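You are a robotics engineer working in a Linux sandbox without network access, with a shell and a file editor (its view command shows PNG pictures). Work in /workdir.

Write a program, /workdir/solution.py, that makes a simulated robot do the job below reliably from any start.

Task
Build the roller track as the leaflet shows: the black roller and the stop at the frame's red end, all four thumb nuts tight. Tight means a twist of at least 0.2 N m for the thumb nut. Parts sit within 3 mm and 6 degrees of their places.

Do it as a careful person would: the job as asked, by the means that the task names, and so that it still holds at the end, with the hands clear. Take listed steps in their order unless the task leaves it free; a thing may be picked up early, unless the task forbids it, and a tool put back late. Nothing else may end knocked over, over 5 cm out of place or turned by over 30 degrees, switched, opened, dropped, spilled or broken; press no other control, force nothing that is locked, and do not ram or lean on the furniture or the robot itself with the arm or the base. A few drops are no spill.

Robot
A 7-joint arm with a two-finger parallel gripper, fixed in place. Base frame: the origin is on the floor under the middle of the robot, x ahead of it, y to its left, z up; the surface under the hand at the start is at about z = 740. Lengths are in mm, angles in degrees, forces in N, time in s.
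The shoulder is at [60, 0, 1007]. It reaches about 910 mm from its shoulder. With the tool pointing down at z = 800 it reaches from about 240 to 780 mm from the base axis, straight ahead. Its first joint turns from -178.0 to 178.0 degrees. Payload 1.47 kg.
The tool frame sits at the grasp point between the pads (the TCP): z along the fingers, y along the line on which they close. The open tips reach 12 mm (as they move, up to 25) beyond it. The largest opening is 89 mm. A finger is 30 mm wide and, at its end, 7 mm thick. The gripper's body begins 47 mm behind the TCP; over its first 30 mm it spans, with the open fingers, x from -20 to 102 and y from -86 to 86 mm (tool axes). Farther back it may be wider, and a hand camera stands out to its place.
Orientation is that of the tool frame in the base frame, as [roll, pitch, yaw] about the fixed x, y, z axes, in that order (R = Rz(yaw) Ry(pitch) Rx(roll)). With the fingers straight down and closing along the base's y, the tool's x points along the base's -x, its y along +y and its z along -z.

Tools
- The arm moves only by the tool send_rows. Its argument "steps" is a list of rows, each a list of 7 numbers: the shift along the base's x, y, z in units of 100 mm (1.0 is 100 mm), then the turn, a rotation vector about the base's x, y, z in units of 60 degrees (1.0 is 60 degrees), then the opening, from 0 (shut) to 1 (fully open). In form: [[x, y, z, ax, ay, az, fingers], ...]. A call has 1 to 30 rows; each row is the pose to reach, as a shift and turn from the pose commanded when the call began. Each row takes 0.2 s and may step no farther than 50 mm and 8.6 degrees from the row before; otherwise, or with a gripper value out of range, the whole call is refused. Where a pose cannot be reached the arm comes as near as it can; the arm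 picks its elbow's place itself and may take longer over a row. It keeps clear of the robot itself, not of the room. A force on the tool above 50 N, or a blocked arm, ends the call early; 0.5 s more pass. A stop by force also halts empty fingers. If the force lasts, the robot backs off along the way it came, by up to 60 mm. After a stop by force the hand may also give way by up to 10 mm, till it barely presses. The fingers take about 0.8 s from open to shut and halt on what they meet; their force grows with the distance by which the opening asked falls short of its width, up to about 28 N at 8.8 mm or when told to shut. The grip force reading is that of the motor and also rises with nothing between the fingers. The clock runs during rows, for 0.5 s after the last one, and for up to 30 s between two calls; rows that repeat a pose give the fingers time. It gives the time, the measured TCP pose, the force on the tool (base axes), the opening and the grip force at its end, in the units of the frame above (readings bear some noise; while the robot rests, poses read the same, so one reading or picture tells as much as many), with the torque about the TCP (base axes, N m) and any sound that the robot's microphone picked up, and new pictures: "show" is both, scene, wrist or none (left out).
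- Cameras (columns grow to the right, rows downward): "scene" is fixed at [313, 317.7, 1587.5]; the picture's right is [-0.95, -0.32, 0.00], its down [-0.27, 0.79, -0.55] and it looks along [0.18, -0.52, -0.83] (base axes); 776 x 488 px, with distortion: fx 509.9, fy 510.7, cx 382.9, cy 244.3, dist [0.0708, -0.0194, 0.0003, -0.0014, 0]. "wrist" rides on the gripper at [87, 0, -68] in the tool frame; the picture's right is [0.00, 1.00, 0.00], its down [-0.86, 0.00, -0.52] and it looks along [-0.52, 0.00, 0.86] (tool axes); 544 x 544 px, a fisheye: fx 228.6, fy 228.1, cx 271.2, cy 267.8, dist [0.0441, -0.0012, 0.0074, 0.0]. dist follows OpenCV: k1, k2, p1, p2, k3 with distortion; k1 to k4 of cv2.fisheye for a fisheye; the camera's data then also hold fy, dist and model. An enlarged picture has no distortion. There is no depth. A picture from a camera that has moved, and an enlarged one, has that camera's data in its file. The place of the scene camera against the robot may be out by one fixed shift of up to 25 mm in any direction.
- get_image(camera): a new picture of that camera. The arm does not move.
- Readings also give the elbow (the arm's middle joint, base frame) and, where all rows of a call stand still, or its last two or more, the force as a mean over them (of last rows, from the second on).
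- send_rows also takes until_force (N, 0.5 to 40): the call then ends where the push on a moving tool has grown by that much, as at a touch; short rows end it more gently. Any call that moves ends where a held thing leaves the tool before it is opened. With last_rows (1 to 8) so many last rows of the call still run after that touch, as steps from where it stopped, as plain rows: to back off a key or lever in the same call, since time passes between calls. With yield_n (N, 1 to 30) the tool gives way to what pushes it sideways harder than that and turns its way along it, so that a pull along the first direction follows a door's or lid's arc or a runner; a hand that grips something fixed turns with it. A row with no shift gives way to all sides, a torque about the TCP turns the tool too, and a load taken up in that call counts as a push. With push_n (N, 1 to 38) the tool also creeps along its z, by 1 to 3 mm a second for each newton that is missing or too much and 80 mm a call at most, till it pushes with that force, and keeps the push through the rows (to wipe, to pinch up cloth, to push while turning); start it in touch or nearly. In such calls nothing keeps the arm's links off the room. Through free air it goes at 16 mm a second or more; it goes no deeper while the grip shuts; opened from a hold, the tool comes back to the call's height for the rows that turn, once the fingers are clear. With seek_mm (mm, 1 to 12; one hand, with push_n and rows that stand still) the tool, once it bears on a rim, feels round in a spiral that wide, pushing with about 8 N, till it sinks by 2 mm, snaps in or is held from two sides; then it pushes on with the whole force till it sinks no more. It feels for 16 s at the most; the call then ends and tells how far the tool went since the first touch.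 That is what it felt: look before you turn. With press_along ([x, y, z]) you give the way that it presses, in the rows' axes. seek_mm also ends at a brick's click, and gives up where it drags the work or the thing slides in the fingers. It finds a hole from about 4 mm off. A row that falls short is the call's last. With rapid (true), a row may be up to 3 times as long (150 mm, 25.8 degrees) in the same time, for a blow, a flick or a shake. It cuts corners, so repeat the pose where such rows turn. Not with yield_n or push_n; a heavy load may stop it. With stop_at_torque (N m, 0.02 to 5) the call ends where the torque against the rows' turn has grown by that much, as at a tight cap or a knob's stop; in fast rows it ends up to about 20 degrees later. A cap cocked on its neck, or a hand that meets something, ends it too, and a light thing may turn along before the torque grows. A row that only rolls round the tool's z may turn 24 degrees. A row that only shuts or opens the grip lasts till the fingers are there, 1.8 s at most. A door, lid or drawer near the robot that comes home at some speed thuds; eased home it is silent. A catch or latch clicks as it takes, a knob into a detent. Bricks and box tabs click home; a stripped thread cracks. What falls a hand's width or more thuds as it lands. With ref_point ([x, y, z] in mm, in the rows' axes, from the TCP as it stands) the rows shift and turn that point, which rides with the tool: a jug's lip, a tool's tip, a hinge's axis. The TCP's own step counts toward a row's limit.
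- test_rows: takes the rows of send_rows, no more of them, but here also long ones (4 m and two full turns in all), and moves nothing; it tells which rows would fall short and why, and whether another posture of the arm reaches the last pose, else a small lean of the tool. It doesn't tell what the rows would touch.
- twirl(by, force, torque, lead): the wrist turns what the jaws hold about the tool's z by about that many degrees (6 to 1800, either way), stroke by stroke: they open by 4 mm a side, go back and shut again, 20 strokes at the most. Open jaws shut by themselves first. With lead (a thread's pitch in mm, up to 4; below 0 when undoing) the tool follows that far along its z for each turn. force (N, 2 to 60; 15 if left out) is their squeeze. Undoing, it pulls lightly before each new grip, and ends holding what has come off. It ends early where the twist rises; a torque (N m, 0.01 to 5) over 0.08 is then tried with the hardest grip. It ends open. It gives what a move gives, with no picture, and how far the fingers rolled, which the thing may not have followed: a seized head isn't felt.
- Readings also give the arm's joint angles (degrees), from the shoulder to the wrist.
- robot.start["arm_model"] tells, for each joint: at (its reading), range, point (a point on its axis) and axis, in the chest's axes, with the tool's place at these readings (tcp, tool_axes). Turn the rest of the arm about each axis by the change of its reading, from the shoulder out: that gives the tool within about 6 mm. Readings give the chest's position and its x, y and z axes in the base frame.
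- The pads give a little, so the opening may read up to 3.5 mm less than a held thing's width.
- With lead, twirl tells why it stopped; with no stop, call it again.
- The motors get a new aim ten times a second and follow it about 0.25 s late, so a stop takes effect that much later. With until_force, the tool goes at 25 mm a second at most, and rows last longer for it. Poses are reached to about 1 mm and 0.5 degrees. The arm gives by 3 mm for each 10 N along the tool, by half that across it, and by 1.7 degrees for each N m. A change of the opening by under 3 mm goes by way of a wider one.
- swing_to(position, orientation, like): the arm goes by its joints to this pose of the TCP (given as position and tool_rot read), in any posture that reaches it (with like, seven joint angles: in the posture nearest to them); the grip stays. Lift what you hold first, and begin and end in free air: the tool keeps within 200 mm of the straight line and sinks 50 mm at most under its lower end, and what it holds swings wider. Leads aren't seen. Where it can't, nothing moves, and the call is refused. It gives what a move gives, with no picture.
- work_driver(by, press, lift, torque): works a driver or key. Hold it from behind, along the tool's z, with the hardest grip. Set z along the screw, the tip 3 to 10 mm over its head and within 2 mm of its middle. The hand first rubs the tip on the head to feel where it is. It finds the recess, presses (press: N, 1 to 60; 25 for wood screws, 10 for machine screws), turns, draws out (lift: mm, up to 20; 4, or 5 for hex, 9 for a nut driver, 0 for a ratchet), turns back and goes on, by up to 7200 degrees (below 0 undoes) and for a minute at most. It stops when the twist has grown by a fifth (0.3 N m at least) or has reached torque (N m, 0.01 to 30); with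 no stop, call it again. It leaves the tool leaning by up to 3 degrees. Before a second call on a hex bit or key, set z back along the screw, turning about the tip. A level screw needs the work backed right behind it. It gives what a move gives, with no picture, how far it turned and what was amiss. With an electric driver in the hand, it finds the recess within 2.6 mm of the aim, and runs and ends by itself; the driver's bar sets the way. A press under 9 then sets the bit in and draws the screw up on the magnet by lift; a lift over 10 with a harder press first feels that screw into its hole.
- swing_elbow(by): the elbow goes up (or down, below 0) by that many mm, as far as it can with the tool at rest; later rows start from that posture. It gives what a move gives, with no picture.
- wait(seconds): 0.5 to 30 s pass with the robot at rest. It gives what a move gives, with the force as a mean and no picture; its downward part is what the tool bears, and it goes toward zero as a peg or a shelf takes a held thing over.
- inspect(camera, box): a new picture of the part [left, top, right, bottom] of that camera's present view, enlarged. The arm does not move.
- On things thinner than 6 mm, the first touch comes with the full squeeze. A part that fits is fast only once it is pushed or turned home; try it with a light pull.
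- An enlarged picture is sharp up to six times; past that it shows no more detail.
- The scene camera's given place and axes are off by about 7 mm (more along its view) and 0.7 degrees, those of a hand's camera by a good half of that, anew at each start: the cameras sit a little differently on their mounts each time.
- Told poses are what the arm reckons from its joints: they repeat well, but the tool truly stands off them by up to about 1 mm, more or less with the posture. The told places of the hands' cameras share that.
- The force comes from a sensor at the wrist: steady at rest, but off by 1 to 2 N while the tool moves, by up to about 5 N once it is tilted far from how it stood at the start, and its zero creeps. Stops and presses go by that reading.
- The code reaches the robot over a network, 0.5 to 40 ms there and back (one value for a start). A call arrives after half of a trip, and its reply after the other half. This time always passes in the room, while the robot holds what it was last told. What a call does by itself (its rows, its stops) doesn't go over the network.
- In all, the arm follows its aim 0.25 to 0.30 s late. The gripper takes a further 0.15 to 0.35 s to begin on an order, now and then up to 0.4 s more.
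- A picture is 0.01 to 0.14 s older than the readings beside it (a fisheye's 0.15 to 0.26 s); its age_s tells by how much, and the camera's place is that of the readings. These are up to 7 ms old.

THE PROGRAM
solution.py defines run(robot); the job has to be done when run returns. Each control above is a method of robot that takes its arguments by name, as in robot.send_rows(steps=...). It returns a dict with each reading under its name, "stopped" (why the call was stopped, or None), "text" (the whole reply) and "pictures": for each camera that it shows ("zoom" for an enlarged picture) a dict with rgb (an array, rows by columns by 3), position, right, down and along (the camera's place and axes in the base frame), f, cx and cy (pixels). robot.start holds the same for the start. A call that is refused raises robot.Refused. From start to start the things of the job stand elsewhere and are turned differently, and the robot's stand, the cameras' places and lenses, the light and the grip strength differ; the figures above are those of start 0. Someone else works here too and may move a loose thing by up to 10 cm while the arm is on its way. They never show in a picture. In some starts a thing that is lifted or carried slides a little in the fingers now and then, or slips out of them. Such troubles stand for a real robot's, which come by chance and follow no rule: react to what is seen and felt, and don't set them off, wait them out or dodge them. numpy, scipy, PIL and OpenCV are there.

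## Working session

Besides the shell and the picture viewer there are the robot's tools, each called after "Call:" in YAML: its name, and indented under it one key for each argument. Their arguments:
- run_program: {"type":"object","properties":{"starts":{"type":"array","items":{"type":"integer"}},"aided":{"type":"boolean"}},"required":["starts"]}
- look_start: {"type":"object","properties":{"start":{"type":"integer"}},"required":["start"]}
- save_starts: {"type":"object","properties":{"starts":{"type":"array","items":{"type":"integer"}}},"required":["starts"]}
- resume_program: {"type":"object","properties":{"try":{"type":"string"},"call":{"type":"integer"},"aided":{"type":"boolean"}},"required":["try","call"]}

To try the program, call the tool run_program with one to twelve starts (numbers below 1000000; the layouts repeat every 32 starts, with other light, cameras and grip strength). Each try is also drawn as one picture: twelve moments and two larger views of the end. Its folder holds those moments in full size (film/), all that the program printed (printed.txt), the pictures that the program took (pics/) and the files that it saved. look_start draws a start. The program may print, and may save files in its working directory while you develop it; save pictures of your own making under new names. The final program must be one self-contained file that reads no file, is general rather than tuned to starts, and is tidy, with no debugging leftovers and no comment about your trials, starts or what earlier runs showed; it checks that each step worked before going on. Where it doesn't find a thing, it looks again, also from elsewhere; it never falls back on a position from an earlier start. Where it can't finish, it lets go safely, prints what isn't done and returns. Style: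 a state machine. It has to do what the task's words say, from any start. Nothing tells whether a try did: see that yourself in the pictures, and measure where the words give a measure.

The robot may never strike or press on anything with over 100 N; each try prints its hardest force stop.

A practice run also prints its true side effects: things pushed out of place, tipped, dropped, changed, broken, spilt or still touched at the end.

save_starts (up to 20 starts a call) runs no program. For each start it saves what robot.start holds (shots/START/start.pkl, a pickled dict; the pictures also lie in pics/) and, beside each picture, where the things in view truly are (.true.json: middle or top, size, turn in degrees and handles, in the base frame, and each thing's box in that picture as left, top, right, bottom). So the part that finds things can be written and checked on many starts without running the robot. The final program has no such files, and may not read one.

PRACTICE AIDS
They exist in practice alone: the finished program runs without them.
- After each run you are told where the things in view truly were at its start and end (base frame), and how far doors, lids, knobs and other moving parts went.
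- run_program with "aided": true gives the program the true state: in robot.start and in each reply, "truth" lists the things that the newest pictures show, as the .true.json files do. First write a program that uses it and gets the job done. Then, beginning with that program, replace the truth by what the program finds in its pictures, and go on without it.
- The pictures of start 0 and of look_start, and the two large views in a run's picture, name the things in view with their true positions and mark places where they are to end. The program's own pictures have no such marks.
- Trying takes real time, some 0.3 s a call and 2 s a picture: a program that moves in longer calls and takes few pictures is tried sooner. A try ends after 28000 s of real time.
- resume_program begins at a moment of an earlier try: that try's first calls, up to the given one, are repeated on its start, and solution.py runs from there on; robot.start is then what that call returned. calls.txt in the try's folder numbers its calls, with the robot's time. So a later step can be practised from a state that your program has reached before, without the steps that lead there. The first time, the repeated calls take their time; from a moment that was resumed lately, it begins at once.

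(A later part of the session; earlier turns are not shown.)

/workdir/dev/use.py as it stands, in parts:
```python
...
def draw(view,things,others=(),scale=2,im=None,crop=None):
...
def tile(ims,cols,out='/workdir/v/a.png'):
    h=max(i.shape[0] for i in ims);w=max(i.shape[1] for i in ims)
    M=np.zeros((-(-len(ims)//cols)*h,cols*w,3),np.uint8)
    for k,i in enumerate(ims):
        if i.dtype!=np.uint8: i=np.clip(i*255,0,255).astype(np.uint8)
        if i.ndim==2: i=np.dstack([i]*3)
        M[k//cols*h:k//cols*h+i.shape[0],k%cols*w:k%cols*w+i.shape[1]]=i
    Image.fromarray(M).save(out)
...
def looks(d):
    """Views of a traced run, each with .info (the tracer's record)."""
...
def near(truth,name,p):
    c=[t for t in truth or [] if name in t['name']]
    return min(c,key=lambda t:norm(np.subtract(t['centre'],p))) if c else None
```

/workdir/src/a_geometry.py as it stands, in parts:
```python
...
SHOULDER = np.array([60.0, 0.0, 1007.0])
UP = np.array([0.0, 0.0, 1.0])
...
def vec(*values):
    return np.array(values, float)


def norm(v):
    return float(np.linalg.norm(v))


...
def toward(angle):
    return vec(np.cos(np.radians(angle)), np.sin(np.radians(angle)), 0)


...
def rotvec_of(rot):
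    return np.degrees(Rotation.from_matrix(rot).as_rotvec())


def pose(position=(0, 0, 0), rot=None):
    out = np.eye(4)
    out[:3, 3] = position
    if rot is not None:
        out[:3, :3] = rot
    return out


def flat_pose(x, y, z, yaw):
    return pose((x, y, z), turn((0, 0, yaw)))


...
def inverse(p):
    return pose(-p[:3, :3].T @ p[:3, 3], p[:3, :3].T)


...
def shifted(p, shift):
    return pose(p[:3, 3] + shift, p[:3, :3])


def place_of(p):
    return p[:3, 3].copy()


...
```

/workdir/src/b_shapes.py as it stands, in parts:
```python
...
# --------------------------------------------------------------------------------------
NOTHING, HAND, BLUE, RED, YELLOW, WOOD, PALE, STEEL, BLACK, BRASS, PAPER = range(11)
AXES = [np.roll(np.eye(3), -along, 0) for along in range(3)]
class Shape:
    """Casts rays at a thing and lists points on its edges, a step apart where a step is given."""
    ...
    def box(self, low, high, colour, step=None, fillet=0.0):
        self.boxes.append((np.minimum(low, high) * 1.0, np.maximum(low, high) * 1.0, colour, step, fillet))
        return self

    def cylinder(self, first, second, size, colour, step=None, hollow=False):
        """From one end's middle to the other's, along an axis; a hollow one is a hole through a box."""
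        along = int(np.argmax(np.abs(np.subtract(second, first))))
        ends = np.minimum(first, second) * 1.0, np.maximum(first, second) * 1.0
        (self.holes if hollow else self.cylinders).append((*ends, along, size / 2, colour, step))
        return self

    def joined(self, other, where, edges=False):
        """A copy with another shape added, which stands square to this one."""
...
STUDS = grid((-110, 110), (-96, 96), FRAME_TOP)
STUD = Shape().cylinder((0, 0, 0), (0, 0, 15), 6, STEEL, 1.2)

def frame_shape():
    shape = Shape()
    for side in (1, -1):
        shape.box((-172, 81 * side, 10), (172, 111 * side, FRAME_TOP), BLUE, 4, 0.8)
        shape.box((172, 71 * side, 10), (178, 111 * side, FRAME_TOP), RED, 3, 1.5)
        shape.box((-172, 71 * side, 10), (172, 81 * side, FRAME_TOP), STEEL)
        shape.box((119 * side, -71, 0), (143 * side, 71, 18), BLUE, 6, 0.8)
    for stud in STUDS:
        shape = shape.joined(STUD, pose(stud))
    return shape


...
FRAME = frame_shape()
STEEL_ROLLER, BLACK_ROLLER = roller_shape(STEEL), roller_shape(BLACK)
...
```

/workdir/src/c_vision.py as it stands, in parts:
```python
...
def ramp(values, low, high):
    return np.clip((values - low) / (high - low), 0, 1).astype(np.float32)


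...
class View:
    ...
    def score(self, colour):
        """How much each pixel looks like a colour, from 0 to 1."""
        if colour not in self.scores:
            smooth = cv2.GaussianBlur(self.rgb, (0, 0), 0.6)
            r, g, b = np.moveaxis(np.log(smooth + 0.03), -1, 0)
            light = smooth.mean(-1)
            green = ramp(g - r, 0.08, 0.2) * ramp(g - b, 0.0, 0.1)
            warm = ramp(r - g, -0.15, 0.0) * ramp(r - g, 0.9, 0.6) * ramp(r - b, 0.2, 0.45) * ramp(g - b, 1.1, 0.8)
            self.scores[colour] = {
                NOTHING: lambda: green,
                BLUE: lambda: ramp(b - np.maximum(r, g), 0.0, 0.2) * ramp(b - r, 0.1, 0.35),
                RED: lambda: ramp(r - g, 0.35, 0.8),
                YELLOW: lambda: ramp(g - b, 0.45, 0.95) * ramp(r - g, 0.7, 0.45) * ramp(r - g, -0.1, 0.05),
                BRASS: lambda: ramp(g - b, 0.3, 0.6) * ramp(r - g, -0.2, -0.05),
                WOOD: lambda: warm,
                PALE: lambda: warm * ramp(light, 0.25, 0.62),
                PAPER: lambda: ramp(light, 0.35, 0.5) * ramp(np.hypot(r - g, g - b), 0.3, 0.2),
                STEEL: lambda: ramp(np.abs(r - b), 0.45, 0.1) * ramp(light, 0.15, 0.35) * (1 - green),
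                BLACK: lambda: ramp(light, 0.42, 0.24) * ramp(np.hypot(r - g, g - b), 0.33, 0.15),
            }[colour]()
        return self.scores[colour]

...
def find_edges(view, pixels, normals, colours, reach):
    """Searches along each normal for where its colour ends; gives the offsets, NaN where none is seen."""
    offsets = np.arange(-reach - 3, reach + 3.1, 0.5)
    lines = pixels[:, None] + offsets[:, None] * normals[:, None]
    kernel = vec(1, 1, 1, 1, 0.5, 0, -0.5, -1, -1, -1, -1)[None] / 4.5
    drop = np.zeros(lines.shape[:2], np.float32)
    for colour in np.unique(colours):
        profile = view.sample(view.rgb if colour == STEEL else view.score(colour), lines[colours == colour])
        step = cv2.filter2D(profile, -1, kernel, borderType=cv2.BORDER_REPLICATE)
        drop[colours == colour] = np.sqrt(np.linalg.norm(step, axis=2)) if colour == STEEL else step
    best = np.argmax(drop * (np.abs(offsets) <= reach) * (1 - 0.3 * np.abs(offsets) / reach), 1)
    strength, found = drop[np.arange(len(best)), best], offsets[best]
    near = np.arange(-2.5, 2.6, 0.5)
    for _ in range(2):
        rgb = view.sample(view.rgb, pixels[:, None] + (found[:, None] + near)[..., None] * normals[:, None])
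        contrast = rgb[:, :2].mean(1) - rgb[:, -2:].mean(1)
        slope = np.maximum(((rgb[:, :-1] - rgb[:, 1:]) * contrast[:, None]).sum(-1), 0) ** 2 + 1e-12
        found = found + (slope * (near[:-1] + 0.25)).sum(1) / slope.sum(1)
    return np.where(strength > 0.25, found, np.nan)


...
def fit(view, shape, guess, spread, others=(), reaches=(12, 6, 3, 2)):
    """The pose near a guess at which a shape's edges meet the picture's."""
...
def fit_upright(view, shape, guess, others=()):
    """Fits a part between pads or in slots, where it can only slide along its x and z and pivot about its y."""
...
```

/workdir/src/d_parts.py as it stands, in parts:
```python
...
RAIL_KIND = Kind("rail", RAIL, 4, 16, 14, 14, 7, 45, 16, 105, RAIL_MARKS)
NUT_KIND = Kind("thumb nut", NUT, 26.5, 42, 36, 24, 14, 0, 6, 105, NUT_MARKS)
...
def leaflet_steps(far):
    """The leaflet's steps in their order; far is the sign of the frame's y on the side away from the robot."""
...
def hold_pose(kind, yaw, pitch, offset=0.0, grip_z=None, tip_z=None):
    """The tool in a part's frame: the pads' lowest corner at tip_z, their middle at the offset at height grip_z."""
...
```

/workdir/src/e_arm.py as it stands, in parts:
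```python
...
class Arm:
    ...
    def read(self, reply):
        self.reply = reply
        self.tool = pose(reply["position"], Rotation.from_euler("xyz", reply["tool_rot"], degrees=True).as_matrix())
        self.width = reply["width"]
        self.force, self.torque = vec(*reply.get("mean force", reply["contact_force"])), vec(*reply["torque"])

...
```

Call:
run_program:
  starts: [0,2,3,7,11,23]
  aided: true

```text
start 0: the program ran to its end; ended at 130 s after 91 calls; force stops 0; side effects: none; picture: runs/015_start0/film.png
truly, at the start (base frame, mm): track frame middle [464.0, -261.0, 773.0], turned -93.0 degrees; steel roller middle [351.0, 51.0, 763.0], turned -1.0 degrees; steel roller middle [404.0, 50.0, 763.0], turned -1.0 degrees; steel roller middle [510.0, 48.0, 763.0], turned -1.0 degrees; steel roller middle [563.0, 47.0, 763.0], turned -1.0 degrees; steel roller middle [616.0, 46.0, 763.0], turned -1.0 degrees; steel roller middle [669.0, 45.0, 763.0], turned -1.0 degrees; brake roller middle [457.0, 49.0, 763.0], turned -1.0 degrees; end stop middle [508.0, -692.0, 774.0], turned -105.0 degrees; guide rail middle [446.0, -519.0, 750.0], turned -4.0 degrees; guide rail middle [455.0, -586.0, 750.0], turned 0.0 degrees; thumb nut middle [299.0, -108.0, 755.0], turned 50.0 degrees; thumb nut middle [312.0, -289.0, 755.0], turned -1.0 degrees; thumb nut middle [288.0, -230.0, 755.0], turned 151.0 degrees; thumb nut middle [312.0, -420.0, 755.0], turned -88.0 degrees; roller track leaflet middle [787.0, -342.0, 873.0], turned -98.0 degrees
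truly, at the end (base frame, mm): track frame middle [464.0, -261.0, 773.0], turned -93.0 degrees; steel roller middle [473.0, -104.0, 781.0], turned -93.0 degrees; steel roller middle [470.0, -148.0, 781.0], turned -93.0 degrees; steel roller middle [509.0, 48.0, 763.0], turned -1.0 degrees; steel roller middle [563.0, 47.0, 763.0], turned -1.0 degrees; steel roller middle [616.0, 46.0, 763.0], turned -1.0 degrees; steel roller middle [668.0, 45.0, 763.0], turned -1.0 degrees; brake roller middle [457.0, 49.0, 763.0], turned -1.0 degrees; end stop middle [508.0, -692.0, 774.0], turned -105.0 degrees; guide rail middle [446.0, -519.0, 750.0], turned -4.0 degrees; guide rail middle [455.0, -586.0, 750.0], turned 0.0 degrees; thumb nut middle [299.0, -108.0, 755.0], turned 50.0 degrees; thumb nut middle [312.0, -289.0, 755.0], turned -1.0 degrees; thumb nut middle [288.0, -230.0, 755.0], turned 151.0 degrees; roller rack middle [509.0, 48.0, 755.0], turned -1.0 degrees; tier plate middle [530.0, 315.0, 755.0], turned -90.0 degrees
Setback at steel roller in slot 3: the part doesn't go onto its seat.
Setback at steel roller in slot 3: the part doesn't go onto its seat.
Setback at steel roller in slot 3: the part doesn't go onto its seat.
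Setback at steel roller in slot 3: the part doesn't go onto its seat.
Setback at steel roller in slot 3: the part doesn't go onto its seat.
Setback at steel roller in slot 3: the part doesn't go onto its seat.
Setback at steel roller in slot 3: the part doesn't go onto its seat.
Not done: steel roller in slot 3.
Not done: steel roller in slot 4.
Not done: steel roller in slot 5.
Not done: steel roller in slot 6.
Not done: black roller in slot 7.
Not done: stop in slot 8.
Not done: far rail.
Not done: near rail.
Not done: thumb nut on the far rail at the red end.
Not done: thumb nut on the far rail at the plain end.
Not done: thumb nut on the near rail at the red end.
Not done: thumb nut on the near rail at the plain end.

start 2: the program ran to its end; ended at 181 s after 123 calls; force stops 0; side effects: none; picture: runs/015_start2/film.png
truly, at the start (base frame, mm): track frame middle [498.0, -229.0, 773.0], turned -100.0 degrees; steel roller middle [310.0, 105.0, 763.0], turned 3.0 degrees; steel roller middle [362.0, 108.0, 763.0], turned 3.0 degrees; steel roller middle [468.0, 114.0, 763.0], turned 3.0 degrees; steel roller middle [521.0, 117.0, 763.0], turned 3.0 degrees; steel roller middle [574.0, 120.0, 763.0], turned 3.0 degrees; steel roller middle [627.0, 123.0, 763.0], turned 3.0 degrees; brake roller middle [415.0, 111.0, 763.0], turned 3.0 degrees; end stop middle [556.0, -633.0, 774.0], turned -79.0 degrees; guide rail middle [497.0, -470.0, 750.0], turned 3.0 degrees; guide rail middle [455.0, -536.0, 750.0], turned 0.0 degrees; thumb nut middle [306.0, -184.0, 755.0], turned -146.0 degrees; thumb nut middle [311.0, -366.0, 755.0], turned -48.0 degrees; thumb nut middle [293.0, -294.0, 755.0], turned -165.0 degrees; thumb nut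 middle [281.0, -433.0, 755.0], turned -87.0 degrees; roller rack middle [468.0, 114.0, 755.0], turned 3.0 degrees
truly, at the end (base frame, mm): track frame middle [498.0, -229.0, 773.0], turned -100.0 degrees; steel roller middle [309.0, 105.0, 763.0], turned 3.0 degrees; steel roller middle [518.0, -117.0, 781.0], turned -100.0 degrees; steel roller middle [526.0, -74.0, 781.0], turned -100.0 degrees; steel roller middle [511.0, -161.0, 781.0], turned -100.0 degrees; steel roller middle [503.0, -204.0, 781.0], turned -100.0 degrees; steel roller middle [494.0, -248.0, 781.0], turned -100.0 degrees; brake roller middle [415.0, 111.0, 763.0], turned 3.0 degrees; end stop middle [556.0, -633.0, 774.0], turned -79.0 degrees; guide rail middle [497.0, -470.0, 750.0], turned 3.0 degrees; guide rail middle [455.0, -536.0, 750.0], turned 0.0 degrees; thumb nut middle [306.0, -184.0, 755.0], turned -146.0 degrees; thumb nut middle [311.0, -366.0, 755.0], turned -48.0 degrees; thumb nut middle [293.0, -294.0, 755.0], turned -165.0 degrees; thumb nut middle [281.0, -433.0, 755.0], turned -87.0 degrees
Setback at steel roller in slot 3: the part doesn't go onto its seat.
Setback at steel roller in slot 6: no such part was found within reach.
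Setback at steel roller in slot 6: no such part was found within reach.
Setback at steel roller in slot 6: no such part was found within reach.
Setback at steel roller in slot 6: no such part was found within reach.
Setback at steel roller in slot 6: no such part was found within reach.
Setback at steel roller in slot 6: no such part was found within reach.
Setback at steel roller in slot 6: no such part was found within reach.
Not done: steel roller in slot 6.
Not done: black roller in slot 7.
Not done: stop in slot 8.
Not done: far rail.
Not done: near rail.
Not done: thumb nut on the far rail at the red end.
Not done: thumb nut on the far rail at the plain end.
Not done: thumb nut on the near rail at the red end.
Not done: thumb nut on the near rail at the plain end.

start 3: the program ran to its end; ended at 214 s after 137 calls; force stops 0; side effects: none; picture: runs/015_start3/film.png
truly, at the start (base frame, mm): track frame middle [384.0, 507.0, 773.0], turned -179.0 degrees; steel roller middle [23.0, 325.0, 763.0], turned 87.0 degrees; steel roller middle [26.0, 378.0, 763.0], turned 87.0 degrees; steel roller middle [31.0, 484.0, 763.0], turned 87.0 degrees; steel roller middle [34.0, 537.0, 763.0], turned 87.0 degrees; steel roller middle [36.0, 590.0, 763.0], turned 87.0 degrees; steel roller middle [39.0, 643.0, 763.0], turned 87.0 degrees; brake roller middle [28.0, 431.0, 763.0], turned 87.0 degrees; end stop middle [761.0, 528.0, 774.0], turned 7.0 degrees; guide rail middle [605.0, 428.0, 750.0], turned 88.0 degrees; guide rail middle [687.0, 487.0, 750.0], turned 90.0 degrees; thumb nut middle [314.0, 306.0, 755.0], turned -173.0 degrees; thumb nut middle [405.0, 329.0, 755.0], turned -36.0 degrees; thumb nut middle [506.0, 354.0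, 755.0], turned -174.0 degrees; thumb nut middle [458.0, 338.0, 755.0], turned -91.0 degrees; roller rack middle [31.0, 483.0, 755.0], turned 87.0 degrees
truly, at the end (base frame, mm): track frame middle [384.0, 507.0, 773.0], turned -179.0 degrees; steel roller middle [541.0, 511.0, 781.0], turned 1.0 degrees; steel roller middle [497.0, 509.0, 781.0], turned 1.0 degrees; steel roller middle [453.0, 510.0, 781.0], turned 1.0 degrees; steel roller middle [409.0, 508.0, 781.0], turned 1.0 degrees; steel roller middle [364.0, 508.0, 781.0], turned 1.0 degrees; steel roller middle [320.0, 507.0, 781.0], turned 1.0 degrees; brake roller middle [28.0, 431.0, 763.0], turned 87.0 degrees; end stop middle [761.0, 528.0, 774.0], turned 7.0 degrees; guide rail middle [605.0, 428.0, 750.0], turned 88.0 degrees; guide rail middle [687.0, 487.0, 750.0], turned 90.0 degrees; thumb nut middle [314.0, 306.0, 755.0], turned -173.0 degrees; thumb nut middle [405.0, 329.0, 755.0], turned -36.0 degrees; thumb nut middle [506.0, 354.0, 755.0], turned -174.0 degrees; thumb nut middle [458.0, 338.0, 755.0], turned -91.0 degrees
Setback at steel roller in slot 3: stopped in row 7: the held thing left the tool; the commanded pose is now the measured one.
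Setback at steel roller in slot 6: the arm fell short.
Setback at steel roller in slot 6: no such part was found within reach.
Setback at steel roller in slot 6: no such part was found within reach.
Setback at steel roller in slot 6: no such part was found within reach.
Setback at steel roller in slot 6: no such part was found within reach.
Setback at steel roller in slot 6: no such part was found within reach.
Setback at steel roller in slot 6: no such part was found within reach.
Not done: steel roller in slot 6.
Not done: black roller in slot 7.
Not done: stop in slot 8.
Not done: far rail.
Not done: near rail.
Not done: thumb nut on the far rail at the red end.
Not done: thumb nut on the far rail at the plain end.
Not done: thumb nut on the near rail at the red end.
Not done: thumb nut on the near rail at the plain end.

start 7: the program ran to its end; ended at 190 s after 127 calls; force stops 0; side effects: none; picture: runs/015_start7/film.png
truly, at the start (base frame, mm): track frame middle [513.0, -172.0, 773.0], turned 78.0 degrees; steel roller middle [301.0, 202.0, 763.0], turned -14.0 degrees; steel roller middle [352.0, 189.0, 763.0], turned -14.0 degrees; steel roller middle [455.0, 165.0, 763.0], turned -14.0 degrees; steel roller middle [507.0, 152.0, 763.0], turned -14.0 degrees; steel roller middle [558.0, 140.0, 763.0], turned -14.0 degrees; steel roller middle [610.0, 127.0, 763.0], turned -14.0 degrees; brake roller middle [404.0, 177.0, 763.0], turned -14.0 degrees; end stop middle [490.0, -591.0, 774.0], turned -86.0 degrees; guide rail middle [434.0, -429.0, 750.0], turned 0.0 degrees; guide rail middle [477.0, -488.0, 750.0], turned -1.0 degrees; thumb nut middle [292.0, -49.0, 755.0], turned 43.0 degrees; thumb nut middle [289.0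, -115.0, 755.0], turned 87.0 degrees; thumb nut middle [317.0, -166.0, 755.0], turned -31.0 degrees; thumb nut middle [329.0, -232.0, 755.0], turned -20.0 degrees; stop holder middle [490.0, -591.0, 753.0], turned -86.0 degrees
truly, at the end (base frame, mm): track frame middle [513.0, -172.0, 773.0], turned 78.0 degrees; steel roller middle [301.0, 202.0, 763.0], turned -14.0 degrees; steel roller middle [490.0, -282.0, 781.0], turned -102.0 degrees; steel roller middle [481.0, -326.0, 781.0], turned -102.0 degrees; steel roller middle [499.0, -240.0, 781.0], turned -102.0 degrees; steel roller middle [508.0, -196.0, 781.0], turned -102.0 degrees; steel roller middle [517.0, -153.0, 781.0], turned -102.0 degrees; brake roller middle [404.0, 177.0, 763.0], turned -14.0 degrees; end stop middle [490.0, -591.0, 774.0], turned -86.0 degrees; guide rail middle [434.0, -429.0, 750.0], turned 0.0 degrees; guide rail middle [477.0, -488.0, 750.0], turned -1.0 degrees; thumb nut middle [292.0, -49.0, 755.0], turned 43.0 degrees; thumb nut middle [289.0, -115.0, 755.0], turned 87.0 degrees; thumb nut middle [317.0, -166.0, 755.0], turned -31.0 degrees; thumb nut middle [329.0, -232.0, 755.0], turned -20.0 degrees
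Setback at steel roller in slot 5: the part is not to be seen in the fingers.
Setback at steel roller in slot 5: the part is not to be seen in the fingers.
Setback at steel roller in slot 5: the part doesn't go onto its seat.
Setback at steel roller in slot 6: no such part was found within reach.
Setback at steel roller in slot 6: no such part was found within reach.
Setback at steel roller in slot 6: no such part was found within reach.
Setback at steel roller in slot 6: no such part was found within reach.
Setback at steel roller in slot 6: no such part was found within reach.
Setback at steel roller in slot 6: no such part was found within reach.
Setback at steel roller in slot 6: no such part was found within reach.
Not done: steel roller in slot 6.
Not done: black roller in slot 7.
Not done: stop in slot 8.
Not done: far rail.
Not done: near rail.
Not done: thumb nut on the far rail at the red end.
Not done: thumb nut on the far rail at the plain end.
Not done: thumb nut on the near rail at the red end.
Not done: thumb nut on the near rail at the plain end.

start 11: the program ran to its end; ended at 132 s after 93 calls; force stops 0; side effects: none; picture: runs/015_start11/film.png
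truly, at the start (base frame, mm): track frame middle [342.0, 546.0, 773.0], turned -1.0 degrees; steel roller middle [25.0, 314.0, 763.0], turned 84.0 degrees; steel roller middle [30.0, 366.0, 763.0], turned 84.0 degrees; steel roller middle [41.0, 472.0, 763.0], turned 84.0 degrees; steel roller middle [47.0, 525.0, 763.0], turned 84.0 degrees; steel roller middle [53.0, 577.0, 763.0], turned 84.0 degrees; steel roller middle [58.0, 630.0, 763.0], turned 84.0 degrees; brake roller middle [36.0, 419.0, 763.0], turned 84.0 degrees; end stop middle [694.0, 500.0, 774.0], turned 0.0 degrees; guide rail middle [754.0, 449.0, 750.0], turned 91.0 degrees; guide rail middle [615.0, 464.0, 750.0], turned 88.0 degrees; thumb nut middle [178.0, 310.0, 755.0], turned -19.0 degrees; thumb nut middle [341.0, 350.0, 755.0], turned -70.0 degrees; thumb nut middle [216.0, 379.0, 755.0], turned -108.0 degrees; thumb nut middle [390.0, 278.0, 755.0], turned -45.0 degrees; roller rack middle [41.0, 471.0, 755.0], turned 84.0 degrees
truly, at the end (base frame, mm): track frame middle [342.0, 546.0, 773.0], turned -1.0 degrees; steel roller middle [184.0, 550.0, 781.0], turned -1.0 degrees; steel roller middle [228.0, 548.0, 781.0], turned -1.0 degrees; steel roller middle [42.0, 470.0, 763.0], turned 84.0 degrees; steel roller middle [47.0, 524.0, 763.0], turned 84.0 degrees; steel roller middle [52.0, 577.0, 763.0], turned 84.0 degrees; steel roller middle [58.0, 629.0, 763.0], turned 84.0 degrees; brake roller middle [36.0, 418.0, 763.0], turned 84.0 degrees; guide rail middle [615.0, 464.0, 750.0], turned 88.0 degrees; thumb nut middle [178.0, 310.0, 755.0], turned -19.0 degrees; thumb nut middle [341.0, 350.0, 755.0], turned -70.0 degrees; thumb nut middle [216.0, 379.0, 755.0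], turned -108.0 degrees; thumb nut middle [390.0, 278.0, 755.0], turned -45.0 degrees; roller rack middle [41.0, 470.0, 755.0], turned 84.0 degrees; tier plate middle [-265.0, 530.0, 755.0], turned 0.0 degrees; roller track leaflet middle [302.0, 803.0, 873.0], turned -6.0 degrees
Setback at steel roller in slot 3: the part doesn't go onto its seat.
Setback at steel roller in slot 3: the part doesn't go onto its seat.
Setback at steel roller in slot 3: the part doesn't go onto its seat.
Setback at steel roller in slot 3: the part doesn't go onto its seat.
Setback at steel roller in slot 3: the part doesn't go onto its seat.
Setback at steel roller in slot 3: the part doesn't go onto its seat.
Setback at steel roller in slot 3: the part doesn't go onto its seat.
Not done: steel roller in slot 3.
Not done: steel roller in slot 4.
Not done: steel roller in slot 5.
Not done: steel roller in slot 6.
Not done: black roller in slot 7.
Not done: stop in slot 8.
Not done: far rail.
Not done: near rail.
Not done: thumb nut on the far rail at the red end.
Not done: thumb nut on the far rail at the plain end.
Not done: thumb nut on the near rail at the red end.
Not done: thumb nut on the near rail at the plain end.

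start 23: the program ran to its end; ended at 179 s after 117 calls; force stops 0; side effects: none; picture: runs/015_start23/film.png
truly, at the start (base frame, mm): track frame middle [702.0, 205.0, 773.0], turned -47.0 degrees; steel roller middle [242.0, 326.0, 763.0], turned 28.0 degrees; steel roller middle [289.0, 351.0, 763.0], turned 28.0 degrees; steel roller middle [382.0, 400.0, 763.0], turned 28.0 degrees; steel roller middle [429.0, 425.0, 763.0], turned 28.0 degrees; steel roller middle [476.0, 450.0, 763.0], turned 28.0 degrees; steel roller middle [523.0, 474.0, 763.0], turned 28.0 degrees; brake roller middle [335.0, 376.0, 763.0], turned 28.0 degrees; end stop middle [877.0, -153.0, 774.0], turned -32.0 degrees; guide rail middle [824.0, 17.0, 750.0], turned 46.0 degrees; guide rail middle [842.0, -57.0, 750.0], turned 45.0 degrees; thumb nut middle [440.0, 205.0, 755.0], turned -19.0 degrees; thumb nut middle [519.0, 132.0, 755.0], turned -18.0 degrees; thumb nut middle [647.0, 46.0, 755.0], turned 158.0 degrees; thumb nut middle [586.0, 95.0, 755.0], turned -176.0 degrees; roller rack middle [382.0, 400.0, 755.0], turned 28.0 degrees
truly, at the end (base frame, mm): track frame middle [702.0, 205.0, 773.0], turned -47.0 degrees; steel roller middle [242.0, 326.0, 763.0], turned 28.0 degrees; steel roller middle [625.0, 288.0, 781.0], turned -47.0 degrees; steel roller middle [596.0, 321.0, 781.0], turned -47.0 degrees; steel roller middle [656.0, 257.0, 781.0], turned -47.0 degrees; steel roller middle [685.0, 224.0, 781.0], turned -47.0 degrees; steel roller middle [716.0, 191.0, 781.0], turned -47.0 degrees; brake roller middle [336.0, 376.0, 763.0], turned 28.0 degrees; end stop middle [877.0, -153.0, 774.0], turned -32.0 degrees; guide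 rail middle [824.0, 17.0, 750.0], turned 46.0 degrees; guide rail middle [842.0, -57.0, 750.0], turned 45.0 degrees; thumb nut middle [440.0, 205.0, 755.0], turned -19.0 degrees; thumb nut middle [519.0, 132.0, 755.0], turned -18.0 degrees; thumb nut middle [647.0, 46.0, 755.0], turned 158.0 degrees; thumb nut middle [586.0, 95.0, 755.0], turned -176.0 degrees
Setback at steel roller in slot 5: the arm fell short.
Setback at steel roller in slot 6: no such part was found within reach.
Setback at steel roller in slot 6: no such part was found within reach.
Setback at steel roller in slot 6: no such part was found within reach.
Setback at steel roller in slot 6: no such part was found within reach.
Setback at steel roller in slot 6: no such part was found within reach.
Setback at steel roller in slot 6: no such part was found within reach.
Setback at steel roller in slot 6: no such part was found within reach.
Not done: steel roller in slot 6.
Not done: black roller in slot 7.
Not done: stop in slot 8.
Not done: far rail.
Not done: near rail.
Not done: thumb nut on the far rail at the red end.
Not done: thumb nut on the far rail at the plain end.
Not done: thumb nut on the near rail at the red end.
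Not done: thumb nut on the near rail at the plain end.
```

```bash
cd /workdir; cat > dev/show.sh <<'E'
#!/bin/bash
# show.sh run pattern_from [n lines]: compact log excerpt
awk -v p="$2" -v n="${3:-30}" 'f==0&&$0~p{f=1} f&&c++<n' /workdir/runs/$1/log.txt | sed -E 's/ +/ /g; s/\[ /[/g; s/ \]/]/g; s/stopped in row/row/; s/-0\.00/0/g; s/0\.00/0/g' | cut -c1-${W:-200}
E
chmod +x dev/show.sh; dev/show.sh 015_start0 '== take . steel roller in slot 3' 26; grep -h "cal \[" runs/015*/log.txt
```

```text
== take | steel roller in slot 3 
 #45 t74.8 n1 [508.5 46.7 806.4] [88.7 0.4 0.1] e [-0.2 -0. -3.5] F [-0.1 0.2 0.] T [-0.04 -0.03 0.] w 39.5 0.0 q [60 20 -54 131 26 40 -102] S378 
 #46 t76.8 n7 until_for=8 [508.8 46.9 773.1] [88.7 0.3 0.1] e [0.1 0.2 -2.8] F [-0.1 0.4 -0.1] T [-0.07 -0.01 0.] w 39.5 0.1 q [55 25 -48 131 33 36 -106] S376 
 #47 t78.1 n1 [508.7 46.8 773.1] [88.7 0.4 0.1] e [-0. 0.1 -2.8] F [-0.2 0.2 0.3] T [-0.02 0.02 -0.01] w 27.6 27.3 q [55 25 -48 131 33 36 -106] S376 
 #48 t79.3 n3 [508. 46.5 802.7] [88.7 0.4 0.1] e [-0.7 -0.2 -3.2] F [-0.2 0.2 -1.4] T [-0.03 -0.02 -0.01] w 27.6 28.1 q [60 21 -54 131 27 40 -103] S377 
== align | steel roller in slot 3 held (0.0 0.0 12.9 | 180 0 0)
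 #49 t83.0 n14 [466.5 -192.7 816.6] [-3.2 0.4 0.] e [-0.4 0. -3.3] F [0.5 -0.1 -1.7] T [-0.01 0. -0.01] w 27.6 27.8 q [44 30 -71 130 40 47 -51] S376 
 #50 LOOK 14
 upright STEEL_ROLLER q0.87 s70 (466.1 -192.8 806.1 | 0 0.91 -3.29) moved (-0.5 -0.1 2.4 | 0 1.31 -0.09) 0.0s
 fit track q0.72 s144 (462.7 -262.9 740.4 | -0.14 -0.12 -93.14) moved (4.3 -0.4 0.4 | -0.14 -0.12 0.01) 0.1s
 #51 t84.3 n1 [466.7 -196.5 814.8] [-3.1 1.5 0.] e [0. 0.3 -3.] F [0. 0. -1.2] T [-0.05 0. 0.] w 27.6 27.7 q [44 29 -71 131 41 45 -53] S373 
 #52 LOOK 15
 upright STEEL_ROLLER q0.89 s73 (466.4 -196.8 803.7 | 0 -0.12 -3.31) moved (-0.1 -0.2 -0.7 | 0 0.07 -0.12) 0.0s
 fit track q0.74 s150 (462.9 -263.2 740.4 | -0.10 -0.13 -93.18) moved (0.3 0.3 0.4 | -0.10 -0.13 -0.05) 0.1s
== insert | steel roller in slot 3 held (0.3 0.3 11.1 | -180 -1.38 0.21)
 #53 t85.5 n1 [466.5 -197. 805.] [-3.1 1.5 -0.1] e [-0.5 -0.1 -2.4] F [0.2 -0.1 -1.2] T [-0.03 -0.03 0.] w 27.6 27.2 q [42 30 -68 131 43 44 -54] S372 
 #54 t87.0 n9 yield_n=2 until_for=14 [467.3 -198.1 803.3] [-3.3 1.2 -0.1] e [0.3 -1.2 13.4] F [0.1 -0.1 0.4] T [-0.01 0.04 0.02] w 27.6 27.6 q [41 31 -68 130 43 44 -53] S374 STOP row 5: the force on t
!! SETBACK the part doesn't go onto its seat
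== recover | steel roller in slot 3 held (0.3 0.3 11.1 | -180 -1.38 0.21)
 #55 t88.0 n2 [467.1 -197.4 822.6] [-3.3 1.1 -0.1] e [-0.2 0.7 -0.7] F [0. 0. -1.2] T [-0.01 0.01 -0.01] w 27.6 27.7 q [44 28 -72 130 39 46 -51] S377 
== align | steel roller in slot 3 held (0.3 0.3 11.1 | -180 -1.38 0.21)
 #56 t89.3 n1 [466.9 -196.3 817.4] [-3. 1.2 0.] e [-0. 0.7 -0.7] F [-0.1 -0. -1.3] T [-0.01 -0.05 0.] w 27.6 27.7 q [43 29 -71 130 40 46 -52] S375 
 #57 LOOK 16
 upright STEEL_ROLLER q0.86 s65 (466.8 -196.6 806.6 | 0 1.01 -3.15) moved (0.3 -0.1 0.3 | 0 0.83 0.06) 0.0s
 fit track q0.72 s146 (463.1 -263.5 740.2 | -0.19 -0.15 -93.20) moved (0.3 0.1 0.2 | -0.19 -0.15 -0.01) 0.1s
== insert | steel roller in slot 3 held (-0.1 0.3 10.8 | 180 -2.21 0.15)
      cal [ 2.46 -1.45  1.49  0.15  0.15 -0.34] (463.3 -258.3 740.0 | 0.00 0.00 -93.17) 0.7984119982355536
      cal [ 0.5  -1.53 -6.84 -0.55 -0.45 -0.14] (338.2 546.3 740.0 | 0.00 0.00 -1.05) 0.8099428068631764
      cal [ 0.07  2.19 -1.66 -0.31  0.37 -0.31] (498.2 -225.8 740.0 | 0.00 0.00 -100.02) 0.8189116859946476
      cal [-0.76  1.33 -3.46  0.58 -0.08  0.08] (700.1 208.3 740.0 | 0.00 0.00 -47.44) 0.8187082405345212
      cal [ 0.62 -0.22 -1.68 -0.39  0.02  0.2 ] (387.6 507.5 740.0 | 0.00 0.00 -178.87) 0.824468085106383
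      cal [ 0.4   1.51 -7.27  0.03 -0.03  0.23] (511.8 -175.4 740.0 | 0.00 0.00 78.18) 0.7916666666666666
```

```bash
cd /workdir; dev/show.sh 015_start3 '== take . steel roller in slot 3' 14;  dev/show.sh 015_start3 '== approach . steel roller in slot 6' 22; grep -B3 "fell short" runs/015_start23/log.txt | cut -c1-220
```

```text
== take | steel roller in slot 3 
 #45 t73.9 n1 [30.8 482.4 805.9] [177.3 0.3 -0.] e [-0.3 -0.7 -4.] F [0.2 -0.1 0.4] T [0.02 0.03 0.] w 39.5 0.0 q [70 18 23 125 -11 39 -76] S410 
 #46 t75.8 n7 until_for=8 [31.3 483.2 772.3] [177.3 0.3 -0.] e [0.2 0.1 -3.6] F [0. 0. 0.5] T [0. 0. 0.01] w 39.5 0.2 q [74 22 19 125 -12 34 -75] S408 
 #47 t77.2 n1 [31.3 483.1 772.3] [177.3 0.3 -0.] e [0.2 -0. -3.6] F [0.1 -0.1 0.4] T [0. 0.03 -0.01] w 27.7 27.6 q [74 22 19 125 -12 34 -75] S408 
 #48 t78.5 n3 [31.1 482.7 802.1] [177.3 0.3 -0.] e [-0. -0.4 -3.8] F [0.2 -0.2 -0.8] T [0.04 0.03 0.02] w 27.7 27.8 q [72 18 21 125 -10 38 -77] S410 
== align | steel roller in slot 3 held (0.0 0.0 12.9 | 180 0 0)
 #49 t80.4 n14 [176.8 529.8 845.9] [144.6 -0. 0.1] e [-276.7 21.6 26.] F [3.2 -0.3 -0.3] T [0. 0.31 0.01] w 0.0 22.9 q [65 22 14 109 -7 49 -62] S475 STOP row 7: the held thing left the tool; the comma
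!! SETBACK row 7: the held thing left the tool; the commanded pose is now the measured one
== recover | steel roller in slot 3 held (0.0 0.0 12.9 | 180 0 0)
 #50 t81.7 n1 [171. 530.8 846.] [145.2 0.2 0.1] e [-5.8 1. 0.1] F [0.1 0.1 0.2] T [0.01 0.04 0.] w 32.8 0.0 q [65 22 15 109 -7 49 -62] S474 
 #51 t82.9 n3 [170.6 530.1 906.3] [145.2 0.2 0.1] e [-6.2 0.3 0.4] F [0.3 -0.1 0.1] T [0.02 0.04 -0.01] w 32.8 0.0 q [64 17 16 106 -5 58 -63] S488 STOP short 
== survey | steel roller in slot 3 
 #52 t86.6 n14 [339.3 431.8 1130.] [57.3 25.1 0.3] e [0.6 0.4 0.] F [0.1 -0.1 0.4] T [-0.06 -0.01 -0.02] w 32.8 0.1 q [47 -12 9 112 3 55 -2] S464 
 #53 LOOK 14
== approach | steel roller in slot 6 
 #97 t160.2 n15 [37.9 643.4 832.1] [177.4 0.2 -0.] e [-1.3 0.1 -3.8] F [0. 0.4 0.1] T [-0.01 0.03 0.01] w 39.5 0.2 q [77 44 21 79 -16 60 -76] S572 
 #98 LOOK 26
 fit FULL_RACK q0.84 s162 (32.1 484.9 740.0 | 0 0 177.25) moved (-0.6 -0.5 0.0 | 0 0 0.05) 0.1s
 fit FULL_RACK q0.89 s150 (29.5 432.0 740.0 | 0 0 177.23) moved (0.0 -0.0 0.0 | 0 0 -0.02) 0.0s
 fit FULL_RACK q0.73 s134 (34.6 537.7 740.0 | 0 0 177.21) moved (0.0 0.2 0.0 | 0 0 -0.04) 0.0s
 fit FULL_RACK q0.86 s124 (27.0 378.9 740.0 | 0 0 177.24) moved (0.0 0.1 0.0 | 0 0 -0.02) 0.0s
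 fit FULL_RACK q0.60 s100 (37.2 590.7 740.0 | 0 0 177.20) moved (-0.0 0.1 0.0 | 0 0 -0.05) 0.0s
== take | steel roller in slot 6 
 #99 t161.4 n1 [38.3 643.5 805.7] [177.4 0.3 -0.] e [-1.4 -0.2 -4.2] F [0.2 0.3 0.7] T [-0.04 0.02 0.01] w 39.5 0.2 q [77 46 20 80 -17 57 -76] S570 
 #100 t163.3 n7 until_for=8 [38.1 643.4 771.4] [177.4 0.3 -0.] e [-1.6 -0.3 -4.5] F [-0.2 0. 0.5] T [0. -0.04 0.01] w 39.5 0.1 q [78 49 20 80 -18 54 -76] S568 
 #101 t164.7 n1 [38.1 643.5 771.5] [177.4 0.3 -0.] e [-1.6 -0.2 -4.4] F [0.2 0.1 0.6] T [0. -0.03 0.02] w 27.7 28.0 q [78 49 20 80 -18 54 -76] S568 
 #102 t165.8 n3 [38.3 643.6 801.8] [177.4 0.3 -0.] e [-1.4 -0.1 -4.1] F [0.1 0.1 -0.8] T [-0.02 0.02 0.] w 27.7 27.5 q [77 46 21 80 -18 57 -76] S569 
== align | steel roller in slot 6 held (0.0 0.0 12.9 | 180 0 0)
 #103 t169.6 n14 [317.5 505.1 815.] [91.4 -0. 0.2] e [-1.4 -0.6 -4.9] F [0.4 0.4 -1.1] T [-0.02 0.05 0.] w 27.7 27.3 q [62 29 1 104 0 47 -28] S494 
 #104 LOOK 27
 upright STEEL_ROLLER q0.87 s73 (318.0 503.8 804.4 | 0.20 1.24 91.41) moved (-1.3 -0.5 2.3 | 0 1.24 0.01) 0.0s
 fit track q0.77 s170 (387.3 507.5 740.1 | 0.05 0.04 -178.78) moved (-2.5 -0.3 0.1 | 0.05 0.04 0.01) 0.1s
 #105 t170.9 n1 [319.4 507. 813.6] [91.5 1.1 -0.1] e [-1.3 -0.2 -4.1] F [0.2 0.3 -0.7] T [-0.02 -0.03 0.] w 27.7 27.8 q [62 29 1 105 0 46 -29] S492 
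 #106 LOOK 28
 upright STEEL_ROLLER q0.84 s65 (319.8 505.7 802.9 | -0.10 0.20 91.47) moved (-0.2 0.2 -0.0 | 0 0.06 -0.04) 0.0s
 fit track q0.77 s167 (387.4 507.2 739.8 | 0.05 0.04 -178.80) moved (-0.0 0.3 -0.2 | 0.05 0.04 -0.02) 0.1s
      fit FULL_RACK q0.57 s88 (476.1 449.0 740.0 | -0.00 0.00 117.74) moved (0.0 0.1 0.0 | 0.00 0.00 0.03) 0.0s
== take | steel roller in slot 5 
  #73 t115.2 n1  [523.  472.2 803.7] [117.2  -0.    0. ] e [-0.1 -1.5 -6.2] F [-0.2  0.2 -0.1] T [-0.03 -0.03  0.01] w 39.7 0.0 q [ 36  49  15  73 -13  59 -65] S587 STOP short 
!! SETBACK the arm fell short
```

```bash
cd /workdir; grep -n "not to be seen in" -B3 runs/015_start7/log.txt | cut -c1-200 | head -8; cat > /tmp/c3.py <<'E'
exec(open('/workdir/dev/use.py').read())
def track_of(i):
    t=FRAME
    for s,d in zip(leaflet_steps(1),i['done']):
        if d: t=t.joined(s.kind.shape,s.seat)
    return t
v=looks('015_start0')[14]; i=v.info
f=fit(v,track_of(i),i['frame'],(20,20,1,.1,.1,6),[(STEEL_ROLLER,v.tool@i['held'])])
a=draw(v,[(track_of(i),f.where)],[(STEEL_ROLLER,v.tool@i['held'])],scale=1.7)
V=looks('015_start7'); k=int(sys.argv[1]); v=V[k]; i=v.info
f=fit_upright(v,STEEL_ROLLER,v.tool@i['held']); print(f.share,near(i['truth'],'roller',place_of(v.tool)),place_of(v.tool))
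b=draw(v,[(STEEL_ROLLER,f.where)],scale=1.7)
tile([a,b],2)
E
k=$(grep "not to be seen in" -B3 runs/015_start7/log.txt | grep LOOK | head -1 | awk '{print $3}'); python3 /tmp/c3.py $k
```

```text
181-  #79 t127.0 n14  [ 516.1 -148.2  815.3] [-11.9  -0.4   0.3] e [-0.8  2.3 -4.6] F [ 0.2 -0.3 -1.5] T [ 0.03 -0.01  0.  ] w 27.5 28.3 q [ 46  38 -69 122  46  53 -38] S409  
182-  #80 LOOK 22
183-      upright STEEL_ROLLER q0.54 s23 (500.9 -145.5 786.8 | 0.34 15.09 -11.73) moved (-15.2 -0.7 -15.7 | 0.02 14.69 0.09) 0.6s
184:!! SETBACK the part is not to be seen in the fingers
--
188-  #82 t130.0 n3  [ 516.5 -148.1  815.6] [-11.9  -0.4   0.3] e [-0.4  2.4 -4.3] F [ 0.5 -0.  -1.6] T [0.   0.01 0.  ] w 27.5 28.2 q [ 46  38 -69 122  46  54 -38] S410  
189-  #83 LOOK 23
190-      upright STEEL_ROLLER q0.53 s22 (501.2 -145.5 786.8 | 0.35 15.17 -11.65) moved (-15.4 -0.8 -16.0 | 0.04 14.77 0.17) 0.5s
0.5405405405405406 {'name': 'steel roller', 'centre': [514.0, -148.0, 807.0], 'size': [28.0, 159.0, 28.0], 'yaw': -102.0, 'tilt': 15, 'foot_top_z': [789.0, 824.0]} [ 516.1 -148.2  815.3]
```

View /workdir/v/a.png

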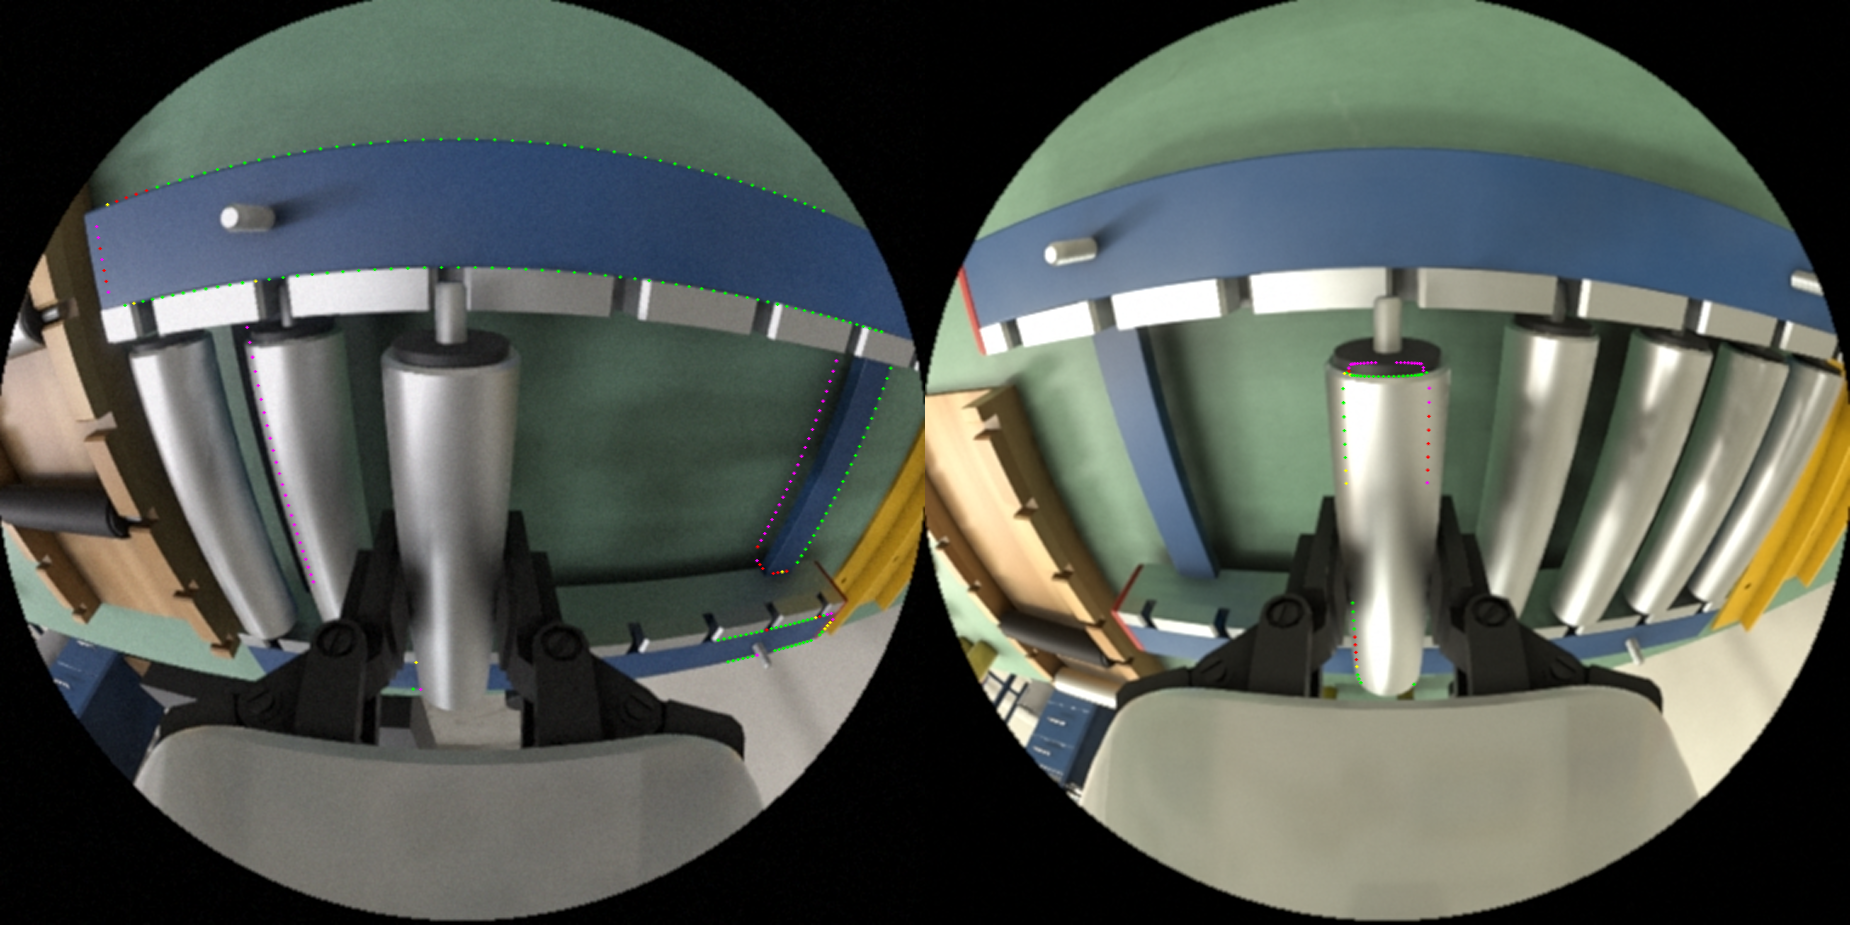

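```bash
cd /workdir; python3 - <<'E'
s=open('src/b_shapes.py').read()
s=s.replace("shape.box((119 * side, -71, 0), (143 * side, 71, 18), BLUE, 6, 0.8)","shape.box((119 * side, -71, 0), (143 * side, 71, 18), BLUE)")
s=s.replace("shape = shape.joined(STUD, pose(stud))","shape = shape.joined(STUD, pose(stud), True)")
s=s.replace("STUD = Shape().cylinder((0, 0, 0), (0, 0, 15), 6, STEEL, 1.2)","STUD = Shape().cylinder((0, 0, 0), (0, 0, 15.5), 6, GREY, 0.8)")
s=s.replace("NOTHING, HAND, BLUE, RED, YELLOW, WOOD, PALE, STEEL, BLACK, BRASS, PAPER = range(11)","NOTHING, HAND, BLUE, RED, YELLOW, WOOD, PALE, STEEL, GREY, BLACK, BRASS, PAPER = range(12)")
open('src/b_shapes.py','w').write(s)
s=open('src/c_vision.py').read()
s=s.replace("                STEEL: lambda: ramp(np.abs(r - b), 0.45, 0.1)","                GREY: lambda: ramp(np.abs(r - b), 0.6, 0.2)")
s=s.replace("np.sqrt(np.linalg.norm(step, axis=2)) if","ramp(np.linalg.norm(step, axis=2), 0.03, 0.15) if")
open('src/c_vision.py','w').write(s)
E
cat >> dev/use.py <<'E'
def far_of(F): return np.sign(F[:3,1]@(place_of(F)-SHOULDER))
def step_of(i): return next(s for s in leaflet_steps(far_of(i['frame'])) if s.name==i['step'])
def track_of(i):
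    t=FRAME
    for s,d in zip(leaflet_steps(far_of(i['frame'])),i['done']):
        if d: t=t.joined(s.kind.shape,shifted(s.seat,-6*UP) if s.kind is NUT_KIND else s.seat,s.kind is RAIL_KIND)
    return t
def six(w): return np.r_[place_of(w),rotvec_of(w[:3,:3])]
E
cat > /tmp/c4.py <<'E'
exec(open('/workdir/dev/use.py').read())
for d in sys.argv[1:]:
    V=looks(d); F0=next(v.info['frame'] for v in V if v.info['state']=='survey'); E=[];H=[];Q=[];R=[]
    for k,v in enumerate(V):
        i=v.info
        if i['state'] not in('align','check'): continue
        st=step_of(i); oth=[(st.kind.shape,v.tool@i['held'] if i['state']=='align' else F0@st.seat)]
        f=fit(v,track_of(i),F0@flat_pose(1.5,-1,0,.3),(20,20,1,.1,.1,6),oth); E.append(np.r_[six(inverse(F0)@f.where)[[0,1,2,5]],f.share])
        if i['state']=='align':
            g=v.tool@inverse(hold_pose(st.kind,0,0)); h=fit_upright(v,st.kind.shape,g); H.append(np.r_[six(inverse(g)@h.where)[[0,1,2,4,5]],h.share])
            tr=near(i['truth'],'roller',place_of(h.where)); tf=near(i['truth'],'frame',place_of(F0))
            if tr and tf: R.append((place_of(h.where)-tr['centre']-(place_of(f.where)-vec(*tf['centre'])+3*toward(tf['yaw']))*(1,1,0)-(f.where[2,3]-740)*UP)@v.tool[:3,:3])
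        else:
            h=fit_upright(v,st.kind.shape,f.where@st.seat,[(track_of(i),f.where)]); x=six(inverse(f.where@st.seat)@h.where); s=np.sign(h.where[:3,0]@v.tool[:3,0]); Q.append(np.r_[x[0]*s,x[1]*s,x[2],x[4]*s,x[5],h.share])
    E,H,Q,R=map(np.array,(E,H,Q,R))
    print(d,'frame mean',E.mean(0),'maxdev',np.abs(E-E.mean(0)).max(0)); print('   held med',np.median(H,0),'minq',H[:,-1].min(),'rel',np.median(R,0),'max',np.abs(R).max(0)); print('   seated med',np.median(Q,0),'dev',np.abs(Q-np.median(Q,0)).max(0))
E
python3 /tmp/c4.py 015_start{0,2,3,7,11,23}
```

```text
015_start0 frame mean [ 0.17 -0.23  0.46  0.02  0.78] maxdev [0.62 0.41 0.45 0.11 0.07]
   held med [-0.45 -0.29  2.04  2.47 -0.07  0.85] minq 0.8205128205128205 rel [0.09 0.34 0.82] max [0.35 0.85 1.64]
   seated med [ 2.56 -0.71 -9.44  6.57 -0.78  0.81] dev [2.   0.54 9.17 8.96 0.31 0.02]
015_start2 frame mean [ 0.29 -0.06 -0.01  0.02  0.87] maxdev [0.5  0.3  0.45 0.06 0.08]
   held med [-0.51  0.12  2.34  1.49  0.03  0.91] minq 0.8625 rel [-0.11 -0.22  0.89] max [0.68 0.86 1.47]
   seated med [ 0.95 -0.35 -0.25 -1.96  0.01  0.81] dev [0.4  0.38 0.4  1.79 0.1  0.1 ]
015_start3 frame mean [ 0.02  0.21 -0.08  0.03  0.82] maxdev [0.64 0.37 0.63 0.1  0.12]
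   held med [-0.79 -0.45  2.25  1.52  0.01  0.86] minq 0.8295454545454546 rel [-0.48 -0.03  0.76] max [1.08 1.24 1.04]
   seated med [ 0.65 -0.1  -3.48 -1.35  0.03  0.67] dev [13.7   1.56 16.02  1.17  0.39  0.21]
015_start7 frame mean [ 0.01  0.3  -0.18  0.04  0.85] maxdev [0.67 0.56 0.61 0.07 0.08]
   held med [-0.25 -0.96  3.46  1.66  0.08  0.84] minq 0.7631578947368421 rel [ 0.18  0.4  -0.34] max [0.77 1.1  1.46]
   seated med [ 0.06 -0.65 -4.63 -1.13  0.1   0.67] dev [ 3.7   0.8   5.47 14.25  1.5   0.2 ]
015_start11 frame mean [ 0.22  0.24 -0.15  0.03  0.89] maxdev [0.28 0.15 0.4  0.07 0.05]
   held med [ 0.46  0.03  4.62  5.96 -0.03  0.89] minq 0.7352941176470589 rel [-0.08  0.48 -0.88] max [1.23 1.17 2.92]
   seated med [ 0.46  0.39 -1.27 -1.5  -0.15  0.81] dev [0.07 0.1  0.82 0.22 0.12 0.01]
015_start23 frame mean [ 0.62 -0.22  0.01  0.06  0.87] maxdev [0.43 0.75 0.84 0.05 0.05]
   held med [-0.64  0.25  1.73  0.94  0.03  0.9 ] minq 0.8571428571428571 rel [-1.11 -0.18  1.34] max [1.6  0.79 2.16]
   seated med [ 0.57  0.15 -0.14 -0.99 -0.07  0.83] dev [ 2.01  1.97 18.96  4.36  0.39  0.15]
```

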